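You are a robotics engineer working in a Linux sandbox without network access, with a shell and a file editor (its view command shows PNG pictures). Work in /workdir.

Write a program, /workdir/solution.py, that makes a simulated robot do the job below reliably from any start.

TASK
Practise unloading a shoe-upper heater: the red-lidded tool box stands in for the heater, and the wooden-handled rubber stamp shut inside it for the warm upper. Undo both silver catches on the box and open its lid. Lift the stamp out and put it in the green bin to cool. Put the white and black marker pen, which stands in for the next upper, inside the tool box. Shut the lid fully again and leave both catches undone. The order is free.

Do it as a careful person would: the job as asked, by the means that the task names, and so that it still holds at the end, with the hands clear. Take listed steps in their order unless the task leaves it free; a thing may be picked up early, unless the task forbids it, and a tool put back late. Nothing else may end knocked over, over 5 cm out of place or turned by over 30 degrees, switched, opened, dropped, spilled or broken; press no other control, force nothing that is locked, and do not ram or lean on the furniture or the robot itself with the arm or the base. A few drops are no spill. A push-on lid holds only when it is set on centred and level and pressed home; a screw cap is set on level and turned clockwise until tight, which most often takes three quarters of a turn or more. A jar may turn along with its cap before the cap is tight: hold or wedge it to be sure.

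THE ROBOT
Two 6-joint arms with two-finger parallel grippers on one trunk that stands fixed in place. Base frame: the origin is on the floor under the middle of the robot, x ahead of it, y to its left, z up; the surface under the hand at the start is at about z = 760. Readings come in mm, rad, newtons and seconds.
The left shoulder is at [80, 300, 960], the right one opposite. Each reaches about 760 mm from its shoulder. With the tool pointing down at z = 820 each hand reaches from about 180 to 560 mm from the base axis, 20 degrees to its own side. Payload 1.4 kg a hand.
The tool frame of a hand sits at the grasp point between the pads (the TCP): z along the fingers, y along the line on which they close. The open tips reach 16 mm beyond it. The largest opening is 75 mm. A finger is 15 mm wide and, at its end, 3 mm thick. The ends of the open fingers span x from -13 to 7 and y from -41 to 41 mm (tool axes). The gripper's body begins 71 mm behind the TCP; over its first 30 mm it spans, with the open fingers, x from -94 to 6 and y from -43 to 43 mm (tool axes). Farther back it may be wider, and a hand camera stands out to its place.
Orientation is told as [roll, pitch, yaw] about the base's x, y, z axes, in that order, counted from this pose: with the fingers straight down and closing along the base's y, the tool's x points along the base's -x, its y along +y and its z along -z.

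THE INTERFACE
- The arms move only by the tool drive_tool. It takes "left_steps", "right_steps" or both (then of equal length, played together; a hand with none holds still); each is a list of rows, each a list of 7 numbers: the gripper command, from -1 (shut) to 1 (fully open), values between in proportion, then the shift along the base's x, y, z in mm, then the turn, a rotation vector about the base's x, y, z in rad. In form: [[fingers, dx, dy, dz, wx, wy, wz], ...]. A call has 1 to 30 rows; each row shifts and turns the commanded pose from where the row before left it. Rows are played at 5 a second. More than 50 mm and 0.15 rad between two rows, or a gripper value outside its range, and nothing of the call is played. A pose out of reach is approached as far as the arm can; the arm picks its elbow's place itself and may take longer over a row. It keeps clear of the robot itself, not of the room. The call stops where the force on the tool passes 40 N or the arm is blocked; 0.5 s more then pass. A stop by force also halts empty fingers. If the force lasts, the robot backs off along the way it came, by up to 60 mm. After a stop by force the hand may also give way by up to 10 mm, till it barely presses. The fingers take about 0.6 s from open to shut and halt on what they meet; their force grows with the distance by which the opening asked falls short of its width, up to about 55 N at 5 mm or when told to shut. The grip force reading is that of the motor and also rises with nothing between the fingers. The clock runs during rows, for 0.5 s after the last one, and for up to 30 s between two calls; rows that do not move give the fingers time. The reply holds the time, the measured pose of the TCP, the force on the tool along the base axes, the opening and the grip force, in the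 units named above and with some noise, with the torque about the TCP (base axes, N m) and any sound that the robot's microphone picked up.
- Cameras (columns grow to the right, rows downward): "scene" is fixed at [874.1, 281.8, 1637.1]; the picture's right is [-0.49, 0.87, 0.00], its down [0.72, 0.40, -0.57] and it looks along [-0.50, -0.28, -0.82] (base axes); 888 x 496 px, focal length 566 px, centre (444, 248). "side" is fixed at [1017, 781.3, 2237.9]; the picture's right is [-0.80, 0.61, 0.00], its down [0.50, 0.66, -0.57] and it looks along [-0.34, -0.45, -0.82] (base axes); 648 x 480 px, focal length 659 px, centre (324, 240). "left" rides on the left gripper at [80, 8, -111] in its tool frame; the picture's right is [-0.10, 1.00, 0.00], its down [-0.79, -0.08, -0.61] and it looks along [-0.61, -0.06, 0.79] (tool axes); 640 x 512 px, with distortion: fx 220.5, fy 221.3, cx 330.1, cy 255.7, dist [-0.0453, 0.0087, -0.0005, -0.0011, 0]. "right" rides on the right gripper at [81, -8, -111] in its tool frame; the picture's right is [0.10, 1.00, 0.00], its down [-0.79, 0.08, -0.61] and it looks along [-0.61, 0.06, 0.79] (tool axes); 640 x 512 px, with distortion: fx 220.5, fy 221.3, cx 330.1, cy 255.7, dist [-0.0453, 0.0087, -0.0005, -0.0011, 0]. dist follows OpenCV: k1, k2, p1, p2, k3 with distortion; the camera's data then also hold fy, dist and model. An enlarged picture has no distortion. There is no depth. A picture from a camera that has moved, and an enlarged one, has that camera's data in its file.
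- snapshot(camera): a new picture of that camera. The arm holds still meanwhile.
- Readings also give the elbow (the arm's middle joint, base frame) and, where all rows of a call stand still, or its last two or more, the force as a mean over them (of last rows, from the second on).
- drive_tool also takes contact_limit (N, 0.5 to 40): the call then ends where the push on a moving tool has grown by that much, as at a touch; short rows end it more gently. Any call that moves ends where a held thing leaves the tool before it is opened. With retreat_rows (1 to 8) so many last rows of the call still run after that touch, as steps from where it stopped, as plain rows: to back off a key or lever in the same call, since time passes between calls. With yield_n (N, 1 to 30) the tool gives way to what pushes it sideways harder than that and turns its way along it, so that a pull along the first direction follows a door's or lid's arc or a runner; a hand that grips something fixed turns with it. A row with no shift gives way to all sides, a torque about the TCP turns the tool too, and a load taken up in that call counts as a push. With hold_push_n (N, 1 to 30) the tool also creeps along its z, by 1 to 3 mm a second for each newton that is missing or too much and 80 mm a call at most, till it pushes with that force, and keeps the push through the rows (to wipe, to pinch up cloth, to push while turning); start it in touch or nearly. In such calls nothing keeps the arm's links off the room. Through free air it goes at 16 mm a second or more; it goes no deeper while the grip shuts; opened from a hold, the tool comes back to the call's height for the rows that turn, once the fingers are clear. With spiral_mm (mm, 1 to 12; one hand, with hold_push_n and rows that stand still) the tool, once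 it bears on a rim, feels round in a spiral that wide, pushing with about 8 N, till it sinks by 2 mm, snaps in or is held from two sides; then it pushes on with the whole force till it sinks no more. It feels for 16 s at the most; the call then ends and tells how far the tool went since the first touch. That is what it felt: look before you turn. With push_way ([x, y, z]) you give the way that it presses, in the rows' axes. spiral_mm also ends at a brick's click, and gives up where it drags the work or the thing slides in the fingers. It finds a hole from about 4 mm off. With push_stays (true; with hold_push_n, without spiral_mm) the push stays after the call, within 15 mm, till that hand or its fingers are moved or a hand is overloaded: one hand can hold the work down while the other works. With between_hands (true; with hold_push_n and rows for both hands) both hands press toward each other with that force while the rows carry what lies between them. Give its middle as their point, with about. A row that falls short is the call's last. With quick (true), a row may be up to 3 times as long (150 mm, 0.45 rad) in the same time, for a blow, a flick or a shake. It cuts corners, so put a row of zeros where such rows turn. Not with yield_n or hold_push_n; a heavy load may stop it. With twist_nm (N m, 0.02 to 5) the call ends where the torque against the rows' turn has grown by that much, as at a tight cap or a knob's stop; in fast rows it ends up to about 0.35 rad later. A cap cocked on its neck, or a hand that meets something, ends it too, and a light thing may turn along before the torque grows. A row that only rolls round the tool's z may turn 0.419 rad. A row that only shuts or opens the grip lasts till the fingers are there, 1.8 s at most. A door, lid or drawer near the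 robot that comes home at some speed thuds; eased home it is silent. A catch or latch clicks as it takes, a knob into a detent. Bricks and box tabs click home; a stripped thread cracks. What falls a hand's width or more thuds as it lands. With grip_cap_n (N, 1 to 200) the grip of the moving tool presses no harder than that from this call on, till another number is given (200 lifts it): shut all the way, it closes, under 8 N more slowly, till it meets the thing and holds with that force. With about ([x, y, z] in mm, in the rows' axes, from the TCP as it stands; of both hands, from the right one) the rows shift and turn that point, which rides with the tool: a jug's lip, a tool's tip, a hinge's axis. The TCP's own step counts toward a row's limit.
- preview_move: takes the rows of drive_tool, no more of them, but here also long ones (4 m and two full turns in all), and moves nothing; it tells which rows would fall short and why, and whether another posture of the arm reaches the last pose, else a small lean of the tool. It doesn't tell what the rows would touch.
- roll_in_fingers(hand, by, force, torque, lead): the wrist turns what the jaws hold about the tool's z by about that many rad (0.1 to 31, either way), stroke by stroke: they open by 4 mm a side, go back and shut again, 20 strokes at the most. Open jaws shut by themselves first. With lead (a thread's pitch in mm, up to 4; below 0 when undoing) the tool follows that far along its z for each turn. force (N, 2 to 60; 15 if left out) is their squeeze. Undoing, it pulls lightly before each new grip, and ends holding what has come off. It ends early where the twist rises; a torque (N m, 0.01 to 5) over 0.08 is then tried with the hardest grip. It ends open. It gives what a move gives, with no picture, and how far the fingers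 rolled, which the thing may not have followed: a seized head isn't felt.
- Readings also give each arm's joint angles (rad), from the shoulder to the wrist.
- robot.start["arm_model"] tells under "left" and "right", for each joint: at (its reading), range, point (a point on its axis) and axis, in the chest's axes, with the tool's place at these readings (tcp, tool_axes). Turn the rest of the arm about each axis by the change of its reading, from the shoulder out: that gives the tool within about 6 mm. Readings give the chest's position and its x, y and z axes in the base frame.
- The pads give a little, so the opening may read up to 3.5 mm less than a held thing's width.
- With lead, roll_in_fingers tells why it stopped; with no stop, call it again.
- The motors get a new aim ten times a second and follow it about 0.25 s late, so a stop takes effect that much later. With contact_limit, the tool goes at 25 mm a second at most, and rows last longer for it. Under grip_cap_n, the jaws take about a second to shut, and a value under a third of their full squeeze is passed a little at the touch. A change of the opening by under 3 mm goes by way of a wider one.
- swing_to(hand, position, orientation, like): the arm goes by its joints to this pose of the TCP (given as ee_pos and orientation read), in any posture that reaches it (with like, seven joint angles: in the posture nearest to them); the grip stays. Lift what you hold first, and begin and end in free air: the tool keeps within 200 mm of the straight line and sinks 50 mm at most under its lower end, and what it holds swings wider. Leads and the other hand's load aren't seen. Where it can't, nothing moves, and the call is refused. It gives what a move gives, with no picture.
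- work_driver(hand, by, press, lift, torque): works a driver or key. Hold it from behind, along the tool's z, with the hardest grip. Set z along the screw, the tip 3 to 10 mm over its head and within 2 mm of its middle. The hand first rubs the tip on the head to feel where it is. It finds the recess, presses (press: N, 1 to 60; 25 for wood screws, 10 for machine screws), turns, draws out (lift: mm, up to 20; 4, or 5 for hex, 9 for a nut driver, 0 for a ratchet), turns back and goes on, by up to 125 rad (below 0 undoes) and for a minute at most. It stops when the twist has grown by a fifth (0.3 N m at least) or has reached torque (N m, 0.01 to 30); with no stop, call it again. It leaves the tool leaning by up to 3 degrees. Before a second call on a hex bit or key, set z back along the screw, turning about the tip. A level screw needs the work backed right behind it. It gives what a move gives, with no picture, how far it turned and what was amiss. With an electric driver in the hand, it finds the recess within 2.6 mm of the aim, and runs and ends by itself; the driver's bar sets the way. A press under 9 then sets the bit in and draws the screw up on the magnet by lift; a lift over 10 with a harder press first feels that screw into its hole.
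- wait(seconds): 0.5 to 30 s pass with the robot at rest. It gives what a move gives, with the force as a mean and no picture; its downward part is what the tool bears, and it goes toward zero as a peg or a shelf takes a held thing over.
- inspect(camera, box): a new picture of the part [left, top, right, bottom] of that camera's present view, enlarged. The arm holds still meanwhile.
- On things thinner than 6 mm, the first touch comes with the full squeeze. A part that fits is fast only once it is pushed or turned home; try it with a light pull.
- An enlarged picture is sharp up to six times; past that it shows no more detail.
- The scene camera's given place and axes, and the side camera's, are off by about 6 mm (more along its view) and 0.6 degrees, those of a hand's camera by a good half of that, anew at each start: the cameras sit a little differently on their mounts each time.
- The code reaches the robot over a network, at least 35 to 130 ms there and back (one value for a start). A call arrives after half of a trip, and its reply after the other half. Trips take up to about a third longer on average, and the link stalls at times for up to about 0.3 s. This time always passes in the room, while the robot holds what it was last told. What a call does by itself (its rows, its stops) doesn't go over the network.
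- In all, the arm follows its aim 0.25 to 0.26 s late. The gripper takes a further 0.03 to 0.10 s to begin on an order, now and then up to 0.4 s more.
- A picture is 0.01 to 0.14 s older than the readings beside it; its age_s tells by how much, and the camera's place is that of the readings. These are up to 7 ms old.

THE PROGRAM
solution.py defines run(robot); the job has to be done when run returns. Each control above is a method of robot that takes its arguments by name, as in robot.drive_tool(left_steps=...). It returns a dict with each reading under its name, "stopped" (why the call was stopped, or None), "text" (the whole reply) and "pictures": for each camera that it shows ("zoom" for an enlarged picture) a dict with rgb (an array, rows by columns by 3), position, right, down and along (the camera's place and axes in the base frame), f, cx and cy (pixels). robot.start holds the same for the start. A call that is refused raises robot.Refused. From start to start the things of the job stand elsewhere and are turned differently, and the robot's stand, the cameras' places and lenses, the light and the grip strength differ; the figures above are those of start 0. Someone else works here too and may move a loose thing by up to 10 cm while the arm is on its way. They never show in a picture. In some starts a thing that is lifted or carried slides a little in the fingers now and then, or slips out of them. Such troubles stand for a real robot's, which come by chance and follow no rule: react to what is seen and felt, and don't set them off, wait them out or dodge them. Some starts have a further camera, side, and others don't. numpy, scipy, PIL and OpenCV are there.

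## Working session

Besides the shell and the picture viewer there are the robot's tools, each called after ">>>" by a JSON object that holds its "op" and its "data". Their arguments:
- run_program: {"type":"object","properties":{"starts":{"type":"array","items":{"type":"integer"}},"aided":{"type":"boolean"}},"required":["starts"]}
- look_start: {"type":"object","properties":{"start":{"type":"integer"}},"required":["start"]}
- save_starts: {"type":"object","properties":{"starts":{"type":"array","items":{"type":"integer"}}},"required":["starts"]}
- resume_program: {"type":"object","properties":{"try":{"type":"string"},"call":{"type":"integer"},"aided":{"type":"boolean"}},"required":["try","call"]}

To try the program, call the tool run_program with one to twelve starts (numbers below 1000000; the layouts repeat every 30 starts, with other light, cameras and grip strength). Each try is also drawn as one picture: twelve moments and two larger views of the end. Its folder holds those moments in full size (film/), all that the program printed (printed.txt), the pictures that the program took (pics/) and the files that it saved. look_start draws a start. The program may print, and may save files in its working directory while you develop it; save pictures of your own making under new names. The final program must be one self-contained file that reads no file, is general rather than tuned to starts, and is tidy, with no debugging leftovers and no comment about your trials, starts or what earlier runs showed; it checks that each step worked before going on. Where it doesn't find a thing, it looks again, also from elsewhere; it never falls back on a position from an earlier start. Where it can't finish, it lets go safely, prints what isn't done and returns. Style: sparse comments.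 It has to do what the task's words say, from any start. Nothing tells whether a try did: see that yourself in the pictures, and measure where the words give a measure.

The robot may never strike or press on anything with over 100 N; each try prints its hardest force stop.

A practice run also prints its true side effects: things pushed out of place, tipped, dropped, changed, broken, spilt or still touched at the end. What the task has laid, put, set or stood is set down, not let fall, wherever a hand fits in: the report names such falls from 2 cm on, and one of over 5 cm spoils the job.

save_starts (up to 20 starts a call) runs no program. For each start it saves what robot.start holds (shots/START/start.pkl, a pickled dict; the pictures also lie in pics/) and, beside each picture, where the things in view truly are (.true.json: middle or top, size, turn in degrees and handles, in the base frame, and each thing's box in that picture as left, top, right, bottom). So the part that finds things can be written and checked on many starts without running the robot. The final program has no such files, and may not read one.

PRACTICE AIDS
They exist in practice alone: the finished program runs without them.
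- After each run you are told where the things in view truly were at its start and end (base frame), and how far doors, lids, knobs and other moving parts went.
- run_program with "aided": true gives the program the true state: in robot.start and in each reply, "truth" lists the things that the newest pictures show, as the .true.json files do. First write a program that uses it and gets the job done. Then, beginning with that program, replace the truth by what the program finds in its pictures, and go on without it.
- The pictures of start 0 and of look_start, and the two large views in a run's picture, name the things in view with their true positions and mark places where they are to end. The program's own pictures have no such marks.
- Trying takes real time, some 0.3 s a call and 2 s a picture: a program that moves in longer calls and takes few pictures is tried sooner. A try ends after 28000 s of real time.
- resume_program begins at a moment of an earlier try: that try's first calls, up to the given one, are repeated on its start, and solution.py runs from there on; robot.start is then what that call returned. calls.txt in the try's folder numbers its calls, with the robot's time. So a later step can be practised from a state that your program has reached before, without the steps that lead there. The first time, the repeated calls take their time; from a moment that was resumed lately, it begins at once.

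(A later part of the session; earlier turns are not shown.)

```bash
cd /workdir && ls && ls src tools && wc -l src/* && cat mk.sh && cat src/kin.py src/cam.py
```

```text
mk.sh
pics
runs
shots
solution.py
src
src_v0
start0
tools
v
src:
belief.py
boxmodel.py
cam.py
coll.py
dbg.py
dev.py
grasps.py
job0.py
kin.py
plan.py
rig.py
things.py

tools:
common.py
dims.py
ekf_test.py
errm.py
feas.py
feas2.py
feas3.py
find_test.py
fit0.py
fitall.py
fits.pkl
kp.py
lag.py
lidfeas.py
mount.py
prod.py
shape.py
sheet.py
  162 src/belief.py
  153 src/boxmodel.py
   76 src/cam.py
   53 src/coll.py
   39 src/dbg.py
   52 src/dev.py
   62 src/grasps.py
   62 src/job0.py
  118 src/kin.py
   94 src/plan.py
  121 src/rig.py
  178 src/things.py
 1170 total
#!/bin/bash
cd /workdir; cat src/kin.py src/cam.py src/boxmodel.py src/coll.py src/belief.py src/rig.py src/plan.py src/things.py src/grasps.py src/dbg.py - > solution.py
from collections import namedtuple

import cv2
import numpy as np
from scipy import ndimage
from scipy.sparse import csgraph
from scipy.spatial.transform import Rotation

SIDE = {"left": 1.0, "right": -1.0}
UPPER_ARM, FOREARM, FOREARM_BEND, WRIST_LINK = 264.0, 252.2, 0.2402, 74.0
WRIST_IN_TOOL = np.array([-44.0, 0.0, -166.3])
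JOINT_LOW = np.array([-2.583, -1.536, 0.035, -1.536, 0.035, -2.059])
JOINT_HIGH = np.array([3.019, 2.059, 3.054, 1.536, 3.107, 2.059])
UP = np.array([0.0, 0.0, 1.0])


def unit(v):
    v = np.asarray(v, float)
    return v / np.maximum(np.linalg.norm(v, axis=-1, keepdims=True), 1e-9)


def turn(rotvec):
    return Rotation.from_rotvec(rotvec).as_matrix()


def turn_of(R):
    return Rotation.from_matrix(R).as_rotvec()


def pose(R=np.eye(3), p=np.zeros(3)):
    R, p = np.asarray(R, float), np.asarray(p, float)
    T = np.zeros(np.broadcast_shapes(R.shape[:-2], p.shape[:-1]) + (4, 4))
    T[..., :3, :3], T[..., :3, 3], T[..., 3, 3] = R, p, 1
    return T


def inverse(T):
    R = np.swapaxes(T[..., :3, :3], -1, -2)
    return pose(R, -(R @ T[..., :3, 3:])[..., 0])


def apply(T, points):
    return np.asarray(points, float) @ T[:3, :3].T + T[:3, 3]


def shifted(T, by):
    return pose(T[..., :3, :3], T[..., :3, 3] + by)


def axes(z, y):
    """Tool axes with the fingers along z, closing as nearly as possible along y."""
    z = unit(z)
    x = unit(np.cross(y, z))
    return np.stack(np.broadcast_arrays(x, np.cross(z, x), z), -1)


def arm_root(hand):
    return np.array([60.0, 300.0 * SIDE[hand], 960.0])


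def arm_frames(hand, q):
    """Poses of the upper arm, forearm, wrist link and tool, each with z along the link."""
    q = np.asarray(q, float)
    s = SIDE[hand]
    az = -s * q[..., 0]
    zero = np.zeros_like(az)
    out = np.stack([np.cos(az), np.sin(az), zero], -1)
    across = np.stack([-np.sin(az), np.cos(az), zero], -1)

    def link(angle):
        sin, cos = np.sin(angle)[..., None], np.cos(angle)[..., None]
        return np.stack([cos * out - sin * UP, across, sin * out + cos * UP], -1)

    upper = link(q[..., 1])
    fore = link(q[..., 1] + q[..., 2] - FOREARM_BEND)
    wrist = link(q[..., 1] + q[..., 2] + q[..., 3])
    shoulder = arm_root(hand) + 20 * out
    elbow = shoulder + UPPER_ARM * upper[..., 2]
    centre = elbow + FOREARM * fore[..., 2] + WRIST_LINK * wrist[..., 2]
    yaw, roll = (s * (q[..., 4] - np.pi / 2))[..., None], (-s * q[..., 5])[..., None]
    z = np.cos(yaw) * wrist[..., 2] + np.sin(yaw) * across
    y0 = np.cos(yaw) * across - np.sin(yaw) * wrist[..., 2]
    x = np.cos(roll) * wrist[..., 0] + np.sin(roll) * y0
    tool = np.stack([x, np.cross(z, x), z], -1)
    return (pose(upper, shoulder), pose(fore, elbow), pose(wrist, centre),
            pose(tool, centre - tool @ WRIST_IN_TOOL))


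def tool_pose(hand, q):
    return arm_frames(hand, q)[3]


def joints_for(hand, T):
    """Elbow-up joint angles for tool poses, and how far (rad) they keep from any limit."""
    s = SIDE[hand]
    R = T[..., :3, :3]
    centre = T[..., :3, 3] + R @ WRIST_IN_TOOL - arm_root(hand)
    az = np.arctan2(centre[..., 1], centre[..., 0])
    zero = np.zeros_like(az)
    out = np.stack([np.cos(az), np.sin(az), zero], -1)
    across = np.stack([-np.sin(az), np.cos(az), zero], -1)
    z = R[..., 2]
    pitch = np.arctan2((z * out).sum(-1), z[..., 2])
    pitch = np.where(pitch < -1.0, pitch + 2 * np.pi, pitch)
    yaw = np.arcsin(np.clip((z * across).sum(-1), -1, 1))
    x0 = np.cos(pitch)[..., None] * out - np.sin(pitch)[..., None] * UP
    roll = np.arctan2((R[..., 0] * np.cross(z, x0)).sum(-1), (R[..., 0] * x0).sum(-1))
    radius = np.hypot(centre[..., 0], centre[..., 1])
    r = radius - 20 - WRIST_LINK * np.sin(pitch)
    h = centre[..., 2] - WRIST_LINK * np.cos(pitch)
    cos = (r * r + h * h - UPPER_ARM ** 2 - FOREARM ** 2) / (2 * UPPER_ARM * FOREARM)
    bend = np.arccos(np.clip(cos, -1, 1))
    lift = np.arctan2(r, h) - np.arctan2(FOREARM * np.sin(bend), UPPER_ARM + FOREARM * np.cos(bend))
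    elbow = bend + FOREARM_BEND
    q = np.stack([-s * az, lift, elbow, pitch - lift - elbow, np.pi / 2 + s * yaw, -s * roll], -1)
    slack = np.minimum(q - JOINT_LOW, JOINT_HIGH - q).min(-1)
    slack = np.minimum(slack, np.where(cos > 1, -0.25 - (cos - 1), bend - 0.25))
    return q, np.minimum(slack, (radius - 60) / 200)
class View:
    """A picture with its lens and the camera's pose T."""

    def __init__(self, picture):
        self.rgb = np.ascontiguousarray(np.asarray(picture["rgb"])[..., :3])
        self.soft = cv2.GaussianBlur(self.rgb.astype(np.float32), (0, 0), 0.8)
        self.hidden = np.zeros(self.rgb.shape[:2], np.float32)
        self.size = np.array(self.rgb.shape[1::-1])
        self.focal = np.array([picture["f"], picture.get("fy", picture["f"])], float)
        self.centre = np.array([picture["cx"], picture["cy"]], float) - 0.5
        self.dist = np.array(picture.get("dist", np.zeros(5)), float)
        R = np.stack([picture[k] for k in ("right", "down", "along")], 1)
        self.T = pose(turn(turn_of(R)), picture["position"])

    @property
    def eye(self):
        return self.T[:3, 3]

    def pixels_of(self, local):
        depth = np.maximum(local[..., 2], 1e-3)
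        x, y = local[..., 0] / depth, local[..., 1] / depth
        shrink = np.minimum(1, 3.0 / np.maximum(np.hypot(x, y), 1e-9))
        x, y = x * shrink, y * shrink
        k1, k2, p1, p2 = self.dist[:4]
        rr = x * x + y * y
        gain = 1 + k1 * rr + k2 * rr * rr
        bent = np.stack([x * gain + 2 * p1 * x * y + p2 * (rr + 2 * x * x),
                         y * gain + 2 * p2 * x * y + p1 * (rr + 2 * y * y)], -1)
        return bent * self.focal + self.centre

    def project(self, points):
        return self.pixels_of((np.asarray(points, float) - self.eye) @ self.T[:3, :3])

    def shows(self, pixels, border=0):
        inside = ((pixels >= border) & (pixels <= self.size - 1 - border)).all(-1)
        return inside & (self.sample(pixels, self.hidden) < 0.5)

    def rays(self, pixels):
        flat = ((np.asarray(pixels, float) - self.centre) / self.focal).reshape(-1, 1, 2)
        xy = cv2.undistortPoints(flat, np.eye(3), self.dist)[:, 0]
        return unit(np.c_[xy, np.ones(len(xy))]) @ self.T[:3, :3].T

    def on_plane(self, pixels, z):
        rays = self.rays(pixels)
        return self.eye + rays * ((z - self.eye[2]) / np.minimum(rays[:, 2:], -1e-3))

    def sample(self, pixels, image=None):
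        image = self.soft if image is None else image
        where = [pixels[..., 1], pixels[..., 0]]
        if image.ndim == 2:
            return ndimage.map_coordinates(image, where, order=1, mode="nearest")
        return np.stack([self.sample(pixels, image[..., c]) for c in range(image.shape[2])], -1)


def ramp(x, low, high):
    return np.clip((x - low) / (high - low), 0, 1)


def redness(rgb):
    r, g, b = np.moveaxis(rgb, -1, 0)
    return ramp((r - g - 0.7 * np.maximum(g - b, 0)) / (r + 12), 0.10, 0.22)


def woodness(rgb):
    r, g, b = np.moveaxis(rgb, -1, 0)
    return ramp((np.minimum(r, g) - b) / (r + 12), 0.06, 0.2) * (1 - redness(rgb)) * (1 - greenness(rgb))


def greenness(rgb):
    r, g, b = np.moveaxis(rgb, -1, 0)
    return ramp((g - np.maximum(r, b)) / (g + 12), 0.10, 0.2)


def darkness(rgb):
    top = rgb.max(-1)
    return ramp(top, 125, 85) * ramp((top - rgb.min(-1)) / (top + 12), 0.36, 0.22)
```

```bash
cd /workdir && cat src/boxmodel.py src/coll.py src/belief.py
```

```text
# The tool box's frame: on the bench under its middle, x to its right, y to its hinge.
TABLE_Z = 760.0
BOX_HALF = np.array([200.0, 104.0])
RIM_Z, LID_TOP = 123.3, 180.0
HINGE = np.array([0.0, 106.0, 124.0])
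LID_OPEN = np.radians(105)
CATCH_X = (-112.0, 112.0)
CATCH_PIVOT = np.array([0.0, -106.0, 99.0])
LID_EDGE, BODY_EDGE, PAD_EDGE, HAND_EDGE = range(4)
EDGE_WEIGHT = np.array([1.0, 0.4, 1.0, 1.0])


def hinged(pivot, angle):
    R = turn([angle, 0, 0])
    return pose(R, pivot - R @ pivot)


def lid_pose(angle):
    return hinged(HINGE, -angle)


def rounded_outline(half, radius, counts, z):
    arcs = []
    for k, corner in enumerate([(1, 1), (-1, 1), (-1, -1), (1, -1)]):
        a = (k + np.linspace(0, 1, 6)) * np.pi / 2
        arcs.append(np.c_[np.cos(a), np.sin(a)] * radius + (np.asarray(half) - radius) * corner)
    ring = np.vstack([np.vstack([arcs[k], np.linspace(arcs[k][-1], arcs[(k + 1) % 4][0], counts[k % 2])[1:-1]])
                      for k in range(4)])
    return np.c_[ring, np.full(len(ring), z)]


def shell(profile):
    return np.array([rounded_outline(BOX_HALF - inset, max(15.4 - inset, 2), (40, 20), z) for inset, z in profile])


LID_SHELL = shell([(2.3 * t, RIM_Z + t * (LID_TOP - 14 - RIM_Z)) for t in np.arange(6) / 6]
                  + [(16.3 - 14 * np.cos(a), LID_TOP - 14 + 14 * np.sin(a)) for a in np.linspace(0, np.pi / 2, 6)])
BODY_SHELL = shell([(8.1 * (1 - t), RIM_Z * t - 1) for t in np.linspace(0, 1, 13)])
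LID_PADS = [rounded_outline([41.1, 65.5], 8, (7, 11), 178.9) + [x, 0, 0] for x in (-139.8, 139.8)]


def outline_of(mesh, eye, underside):
    """Segments along which the visible side of a shell ends."""
    ahead = np.roll(mesh, -1, 1)
    normal = np.cross(ahead[:-1] - mesh[:-1], mesh[1:] - mesh[:-1])
    seen = (normal * (eye - mesh[:-1])).sum(-1) > 0
    n = mesh.shape[1]
    capped = np.vstack([np.full(n, underside and eye[2] < mesh[0, 0, 2]), seen, np.full(n, eye[2] > mesh[-1, 0, 2])])
    i, j = np.nonzero(capped[1:] != capped[:-1])
    flip = capped[i + 1, j][:, None]
    a, b = np.where(flip, mesh[i, j], ahead[i, j]), np.where(flip, ahead[i, j], mesh[i, j])
    i, j = np.nonzero(seen != np.roll(seen, 1, 1))
    flip = seen[i, j][:, None]
    return (np.vstack([a, np.where(flip, mesh[i + 1, j], mesh[i, j])]),
            np.vstack([b, np.where(flip, mesh[i, j], mesh[i + 1, j])]))


def crosses(eye, points, low, high, beyond=1.0):
    """Whether the lines of sight to points pass through an upright block."""
    way = points - eye
    way = np.where(np.abs(way) < 1e-6, 1e-6, way)
    t0, t1 = (np.asarray(low) - eye) / way, (np.asarray(high) - eye) / way
    enter, leave = np.minimum(t0, t1).max(-1), np.maximum(t0, t1).min(-1)
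    return (enter < leave) & (leave > 0) & (enter < beyond)


def box_edges(eye, angle):
    """The box's edges that show from eye, as segments with the inside on their left."""
    L = lid_pose(angle)
    lid_eye = apply(inverse(L), eye)
    handle = [-90, -15, 180], [90, 15, 215]
    a, b = outline_of(LID_SHELL, lid_eye, angle > 0.05)
    keep = ~crosses(lid_eye, a, *handle, 9) & ~crosses(lid_eye, a, [-45, -116, 121], [45, -104.5, 137], 9)
    parts = [(apply(L, a[keep]), apply(L, b[keep]), LID_EDGE)]
    if lid_eye[2] > LID_TOP + 40:
        for pad in LID_PADS:
            keep = ~crosses(lid_eye, pad, *handle)
            parts.append((apply(L, pad[keep]), apply(L, np.roll(pad, -1, 0)[keep]), PAD_EDGE))
    a, b = outline_of(BODY_SHELL, eye, False)
    keep = ~crosses(lid_eye, apply(inverse(L), (a + b) / 2), [-203, -107, 121], [203, 107, 180])
    parts.append((a[keep], b[keep], BODY_EDGE))
    a, b = (np.vstack([part[k] for part in parts]) for k in (0, 1))
    kind = np.concatenate([np.full(len(part[0]), part[2]) for part in parts])
    middle = (a + b) / 2
    keep = (np.linalg.norm(b - a, axis=1) > 5) & ~crosses(eye, middle, [-186, -90, 3], [186, 90, 100])
    keep &= ~crosses(eye, middle, [-193, -101, 100], [193, 101, 121], 0.95)
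    for x in CATCH_X:
        keep &= ~crosses(eye, middle, [x - 25, -132, 90], [x + 25, -104.5, 148], 9)
        for y in (-101, 101):
            keep &= ~crosses(eye, middle, [1.3 * x - 25, y - 7, -3], [1.3 * x + 25, y + 7, 110], 1.05)
    return a[keep], b[keep], kind[keep]


def match_edges(view, a, b, kind, reach):
    """Searches across segments, given in the camera's frame, for the edge that each should show."""
    middle = view.pixels_of((a + b) / 2)
    along = unit(view.pixels_of(b) - view.pixels_of(a))
    outward = np.c_[-along[:, 1], along[:, 0]]
    steps = np.arange(-reach - 4, reach + 5)
    line = middle[:, None] + steps[:, None] * outward[:, None]
    rgb = sum(view.sample(line + k * along[:, None]) for k in (-1.5, 0, 1.5)) / 3
    inner, outer = (rgb[:, :-8] + rgb[:, 1:-7]) / 2, (rgb[:, 8:] + rgb[:, 7:-1]) / 2
    fits = np.choose(kind[:, None], [
        redness(inner) * (1 - redness(outer)),
        darkness(inner) * woodness(outer),
        redness(outer) * ramp(outer[..., 0] - inner[..., 0], 5, 15) * ramp(inner[..., 0] / (outer[..., 0] + 1), 0.55, 0.7),
        ramp(outer.max(-1) / (inner.max(-1) + 8), 1.0, 1.5) * ramp(np.ptp(inner, axis=-1), 45, 25)])
    slope = np.linalg.norm(rgb[:, 2:] - rgb[:, :-2], axis=-1)
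    score = fits * slope[:, 3:-3] ** 0.5 * view.shows(line[:, 4:-4], 4) * np.exp(-(steps[4:-4] / reach) ** 2 / 2)
    score *= (slope[:, 3:-3] >= slope[:, 2:-4]) & (slope[:, 3:-3] >= slope[:, 4:-2])
    rows, best = np.arange(len(a)), score.argmax(1)
    left, peak, right = (slope[rows, best + k] for k in (2, 3, 4))
    offset = steps[best + 4] + np.clip((right - left) / np.maximum(4 * peak - 2 * left - 2 * right, 1e-3), -0.5, 0.5)
    shown = view.shows(middle, 4) & (a[:, 2] > 20) & (b[:, 2] > 20)
    found = shown & (fits[rows, best] > 0.35) & (score[rows, best] > 0.6)
    return middle + offset[:, None] * outward, outward, found, shown


def nudge(x):
    return pose(turn(x[3:6]), x[:3])


def nudge_of(T):
    return np.r_[T[:3, 3], turn_of(T[:3, :3])]


def slopes(function, x, step=1e-4):
    value = function(x)
    return value, np.stack([(function(x + e) - value) / step for e in np.eye(len(x)) * step], 1)


def fit_edges(view, edges, placed, prior, first_reach):
    """Robust fit of parameters x, zero-mean with covariance prior, to the edges in a picture.

    edges(x) gives the model's segments, placed(x, points, kind) their place in the camera's frame.
    Returns x, its information matrix, the number of edges that fit and their share of those in view.
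    """
    stiffness = np.linalg.inv(prior)
    x = np.zeros(len(prior))
    for reach in [r for r in (60, 45, 30, 20, 12, 8, 5, 4, 3) if r <= first_reach]:
        a, b, kind = edges(x)
        pixels, outward, found, shown = match_edges(view, placed(x, a, kind), placed(x, b, kind), kind, reach)
        if found.sum() < 10:
            return x, 0 * prior, 0, 0.0
        middle, kind, pixels, outward = (a + b)[found] / 2, kind[found], pixels[found], outward[found]
        for k in range(4):
            miss, J = slopes(lambda x: ((view.pixels_of(placed(x, middle, kind)) - pixels) * outward).sum(1), x)
            scale = max(reach / (2 + 1.5 * k), 0.7)
            weight = EDGE_WEIGHT[kind] / (1 + (miss / scale) ** 2) ** 2 / (4 * scale ** 2)
            information = J.T @ (J * weight[:, None])
            x = x - np.linalg.solve(information + stiffness, J.T @ (weight * miss) + stiffness @ x)
    good = int((np.abs(miss) < 1.5).sum())
    return x, information, good, good / shown.sum()
FINGER_BALLS = np.array([
    [3, 1.5, 12, 4], [2, 2, 2, 5], [-8, 2, 0, 5], [1, 3, -12, 6], [-11, 3, -12, 6], [-23, 3, -14, 6],
    [-2, 7, -28, 9], [-20, 7, -28, 9], [-38, 7, -30, 9], [-5, 12, -48, 12], [-30, 12, -50, 12],
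    [-55, 12, -50, 12], [-80, 12, -61, 12], [-5, 14, -62, 12]], float)
HAND_BALLS = np.array(
    [[x, y, -76, 14] for x in (-82, -57, -32, -7) for y in (-32, 0, 32)]
    + [[-44, 0, z, 32] for z in (-105, -135, -166)] + [[-85, 0, -105, 17]]
    + [[x, 0, -119, 10] for x in (5, 25, 45, 65)] + [[88, 0, -120, 22]], float)
WRIST_BALLS = np.array([[-40, 0, 0, 35], [-62, 0, 0, 38], [-45, 0, -40, 34], [0, 0, -74, 44]], float)
FOREARM_BALLS = np.array([[0, 0, 0, 48], [-45, 0, 45, 42], [-38, 0, 90, 36], [-28, 0, 130, 34],
                          [-19, 0, 170, 34], [-9, 0, 210, 36]], float)
UPPER_BALLS = np.array([[0, 0, z, 38] for z in (110, 160, 210)], float)
FINGERS = 2 * len(FINGER_BALLS)
BOOM = slice(len(HAND_BALLS) - 5, len(HAND_BALLS))


def arm_balls(hand, q, opening, load=None):
    """Centres and radii of balls that cover the arm: fingers first, then what they hold."""
    upper, fore, wrist, tool = arm_frames(hand, q)
    finger = FINGER_BALLS + [0, opening / 2, 0, 0]
    in_tool = [finger, finger * [1, -1, 1, 1]] + ([] if load is None else [load]) + [HAND_BALLS]
    parts = [(tool, np.vstack(in_tool)), (wrist, WRIST_BALLS), (fore, FOREARM_BALLS), (upper, UPPER_BALLS)]
    centres = [balls[:, :3] @ np.swapaxes(T[..., :3, :3], -1, -2) + T[..., None, :3, 3] for T, balls in parts]
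    return np.concatenate(centres, -2), np.concatenate([balls[:, 3] for _, balls in parts])


def block(T, low, high):
    low, high = np.array(low, float), np.array(high, float)
    return inverse(T @ pose(p=(low + high) / 2)), (high - low) / 2


def distance_to(blocks, points):
    flat = points.reshape(-1, 3)
    nearest = np.full(len(flat), np.inf)
    for into, half in blocks:
        x, y, z = np.abs(into[:3, :3] @ flat.T + into[:3, 3:]) - half[:, None]
        outside = np.sqrt(np.maximum(x, 0) ** 2 + np.maximum(y, 0) ** 2 + np.maximum(z, 0) ** 2)
        nearest = np.minimum(nearest, outside + np.minimum(np.maximum(np.maximum(x, y), z), 0))
    return nearest.reshape(points.shape[:-1])


def hide_arm(view, centres, radii):
    """Marks in a view what an arm covers."""
    local = apply(inverse(view.T), centres)
    pixels = view.pixels_of(local)
    sizes = radii * view.focal[0] / np.maximum(local[:, 2], 1) + 4
    ahead = local[:, 2] > radii + 35
    ahead[FINGERS + BOOM.start:FINGERS + BOOM.stop] &= np.linalg.norm(local[FINGERS + BOOM.stop - 1]) > 50
    for (u, v), size in zip(pixels[ahead], sizes[ahead]):
        cv2.circle(view.hidden, (int(u), int(v)), int(size), 1.0, -1)
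    for finger in np.split(np.arange(FINGERS), 2):
        if ahead[finger].all():
            cv2.fillConvexPoly(view.hidden, cv2.convexHull(np.int32(pixels[finger])), 1.0)
CAMERA_MOUNT = {"left": nudge([80.4, 7.7, -110.9, -0.4965, -0.5473, 1.602]),
                "right": nudge([80.7, -7.8, -110.4, -0.534, -0.4838, 1.4155])}
# The open left gripper's outline as its own camera sees it, in the tool frame; the right is its mirror image.
GRIPPER_OUTLINE = [
    [[6.6, -62.4, -60.6], [6.1, -62.9, -53.4], [7.4, -45.0, -15.4], [6.3, -43.6, -4.9], [6.8, -40.2, 12.5]],
    [[5.7, -40.9, 15.5], [5.8, -37.8, 15.8]],
    [[3.5, -37.6, 15.6], [-6.4, -37.3, 13.9], [-47.9, -37.4, -45.2]],
    [[-38.8, 37.4, -34.8], [-5.8, 36.9, 12.6], [4.6, 37.3, 14.5]],
    [[5.9, 37.9, 15.8], [5.3, 40.8, 15.6]],
    [[6.8, 40.1, 11.9], [6.4, 43.4, -5.3], [7.9, 44.4, -15.1], [6.8, 59.9, -49.4], [6.4, 60.6, -69.3]],
    [[-0.3, -19.0, -70.5], [0.0, 0.5, -70.7]],
    [[0.4, 5.4, -59.7], [0.3, 26.4, -59.7]],
    [[-36.7, -27.7, -101.9], [-36.7, -27.7, -92.2]],
    [[-36.8, 27.4, -93.1], [-36.8, 27.4, -102.4]]]


def gripper_edges(hand):
    pieces = [np.linspace(p, q, int(np.clip(np.linalg.norm(np.subtract(q, p)) / 3, 2, 8)) + 1)
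              for line in GRIPPER_OUTLINE for p, q in zip(line, line[1:])]
    a, b = np.vstack([p[1:] for p in pieces]), np.vstack([p[:-1] for p in pieces])
    if hand == "right":
        a, b = b * [1, -1, 1], a * [1, -1, 1]
    return a, b, np.full(len(a), HAND_EDGE)


class Belief:
    """Kalman filter over the box's place, its lid's angle and the errors of arms and cameras."""

    PLAY = np.array([1.8, 1.8, 1.8, 0.005, 0.005, 0.005])

    def __init__(self):
        spreads = {"box": [15, 15, 0.06], "lid": [0.002]}
        for camera in ("scene", "side"):
            spreads[camera] = [4, 4, 7, 0.007, 0.007, 0.007]
        for hand in SIDE:
            spreads[hand, "joints"] = np.radians([0.8, 0.9, 0.9, 2.2, 1.8, 3.5])
            spreads[hand, "root"] = [3, 3, 2]
            spreads[hand, "mount"] = [2.5, 2.5, 4.5, 0.004, 0.004, 0.004]
            spreads[hand, "play"] = self.PLAY
        ends = np.cumsum([len(s) for s in spreads.values()])
        self.part = {key: slice(end - len(s), end) for (key, s), end in zip(spreads.items(), ends)}
        self.x = np.zeros(ends[-1])
        self.P = np.diag(np.concatenate(list(spreads.values())) ** 2.0)
        self.seen_at = {hand: np.zeros(6) for hand in SIDE}

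    def box_at(self, x):
        bx, by, yaw = x[self.part["box"]]
        return pose(turn([0, 0, yaw]), [bx, by, TABLE_Z])

    @property
    def box(self):
        return self.box_at(self.x)

    @property
    def lid(self):
        return self.x[self.part["lid"]][0]

    def reset(self, key, value, spread):
        part = self.part[key]
        self.x[part] = value
        self.P[part, :] = self.P[:, part] = 0
        self.loosen(key, spread)

    def loosen(self, key, spread):
        self.P[self.part[key], self.part[key]] += np.diag(np.square(spread))

    def likeness(self, hand, q):
        return 0.9 * np.exp(-np.sum((q - self.seen_at[hand]) ** 2, axis=-1) / 0.8)

    def tool(self, hand, q, x=None, play=None):
        """Where the tool truly is when the joints read q."""
        x = self.x if x is None else x
        play = self.likeness(hand, q) if play is None else play
        T = shifted(tool_pose(hand, q + x[self.part[hand, "joints"]]), x[self.part[hand, "root"]])
        return T @ nudge(play * x[self.part[hand, "play"]])

    def reading_for(self, hand, T):
        """The joint readings at which the tool truly is at T."""
        offsets = self.x[self.part[hand, "joints"]]
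        T = shifted(T, -self.x[self.part[hand, "root"]])
        play = self.likeness(hand, joints_for(hand, T)[0] - offsets) * self.x[self.part[hand, "play"]]
        return joints_for(hand, T @ inverse(nudge(play)))[0] - offsets

    def absorb(self, G, change, information):
        S = G @ self.P @ G.T
        gain = self.P @ G.T
        self.x = self.x + gain @ np.linalg.solve(S, change)
        self.P = self.P - gain @ np.linalg.solve(information @ S + np.eye(len(S)), information) @ gain.T
        self.P = (self.P + self.P.T) / 2

    def see_gripper(self, hand, view):
        part = self.part[hand, "mount"]
        edges = gripper_edges(hand)
        change, information, _, share = fit_edges(
            view, lambda x: edges,
            lambda x, points, kind: apply(inverse(CAMERA_MOUNT[hand] @ nudge(self.x[part] + x)), points),
            self.P[part, part], 20)
        if share > 0.7:
            self.absorb(np.eye(len(self.x))[part], change, information)
        return share > 0.7

    def camera_model(self, camera, view, q):
        """The camera's pose as a function of the state."""
        if camera not in SIDE:
            given = view.T
            return lambda x: given @ nudge(x[self.part[camera]])
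        part, keep = self.part[camera, "play"], self.likeness(camera, q)
        self.x[part] *= keep
        self.P[part, :] *= keep
        self.P[:, part] *= keep
        self.loosen((camera, "play"), self.PLAY * np.sqrt(1 - keep ** 2))
        self.seen_at[camera] = q
        return lambda x: self.tool(camera, q, x, 1.0) @ CAMERA_MOUNT[camera] @ nudge(x[self.part[camera, "mount"]])

    def see_box(self, camera_at, view):
        start, lid = inverse(self.box) @ camera_at(self.x), self.lid
        _, G = slopes(lambda x: np.r_[nudge_of(inverse(self.box_at(x) @ start) @ camera_at(x)), x[self.part["lid"]]],
                      self.x)
        prior = G @ self.P @ G.T

        def placed(x, points, kind):
            points = np.where(kind[:, None] == BODY_EDGE, points, apply(lid_pose(x[6]), points))
            return apply(inverse(start @ nudge(x)), points)

        fits = [fit_edges(view, lambda x: box_edges((start @ nudge(x))[:3, 3], lid + x[6]), placed, prior, reach)
                for reach in (12, 45)]
        change, information, count, share = max(fits, key=lambda fit: fit[2])
        surprise = change @ np.linalg.solve(prior, change)
        good = count >= 25 and share >= 0.5 and (surprise < 60 or share > 0.7)
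        note(f"   fit n={count} share={share:.2f} surprise={surprise:.0f} d={change[:3].round(1)} {np.degrees(change[3:]).round(1)}")
        if good:
            self.absorb(G, change, information)
        return good


def plan_view(view, image, low, high, z, cell):
    """An image resampled on a level grid (rows along y), and where the picture shows that grid."""
    x, y = np.meshgrid(np.arange(low[0], high[0], cell), np.arange(low[1], high[1], cell))
    pixels = view.project(np.stack([x, y, np.full(x.shape, z)], -1))
    return view.sample(pixels, image), view.shows(pixels)


def find_box(views):
    """x, y and yaw of the largest lid-shaped red patch, with its front toward the robot."""
    low, high, cell = np.array([0.0, -800.0]), np.array([1200.0, 800.0]), 8.0
    evidence = 0
    for view in views:
        red, shown = plan_view(view, redness(view.soft), low, high, TABLE_Z + 160, cell)
        evidence = evidence + (2 * red - 1) * shown
    x, y = np.meshgrid(*[np.arange(-36, 37) * cell] * 2)
    best = (0.0, None)
    for yaw in np.radians(np.arange(0, 180, 2.5)):
        along, across = x * np.cos(yaw) + y * np.sin(yaw), y * np.cos(yaw) - x * np.sin(yaw)
        out = np.maximum(np.abs(along) - BOX_HALF[0], np.abs(across) - BOX_HALF[1])
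        kernel = np.clip(-out / 10, -1, 1) * (out < 35)
        score = cv2.filter2D(np.float32(evidence), -1, np.float32(kernel / np.abs(kernel).sum()))
        row, col = np.unravel_index(score.argmax(), score.shape)
        if score[row, col] > best[0]:
            place = low + cell * np.array([col, row])
            away = place @ [-np.sin(yaw), np.cos(yaw)] > 0
            best = (score[row, col], np.r_[place, yaw if away else yaw - np.pi])
    return best[1] if best[0] > 0.35 * len(views) else None
```

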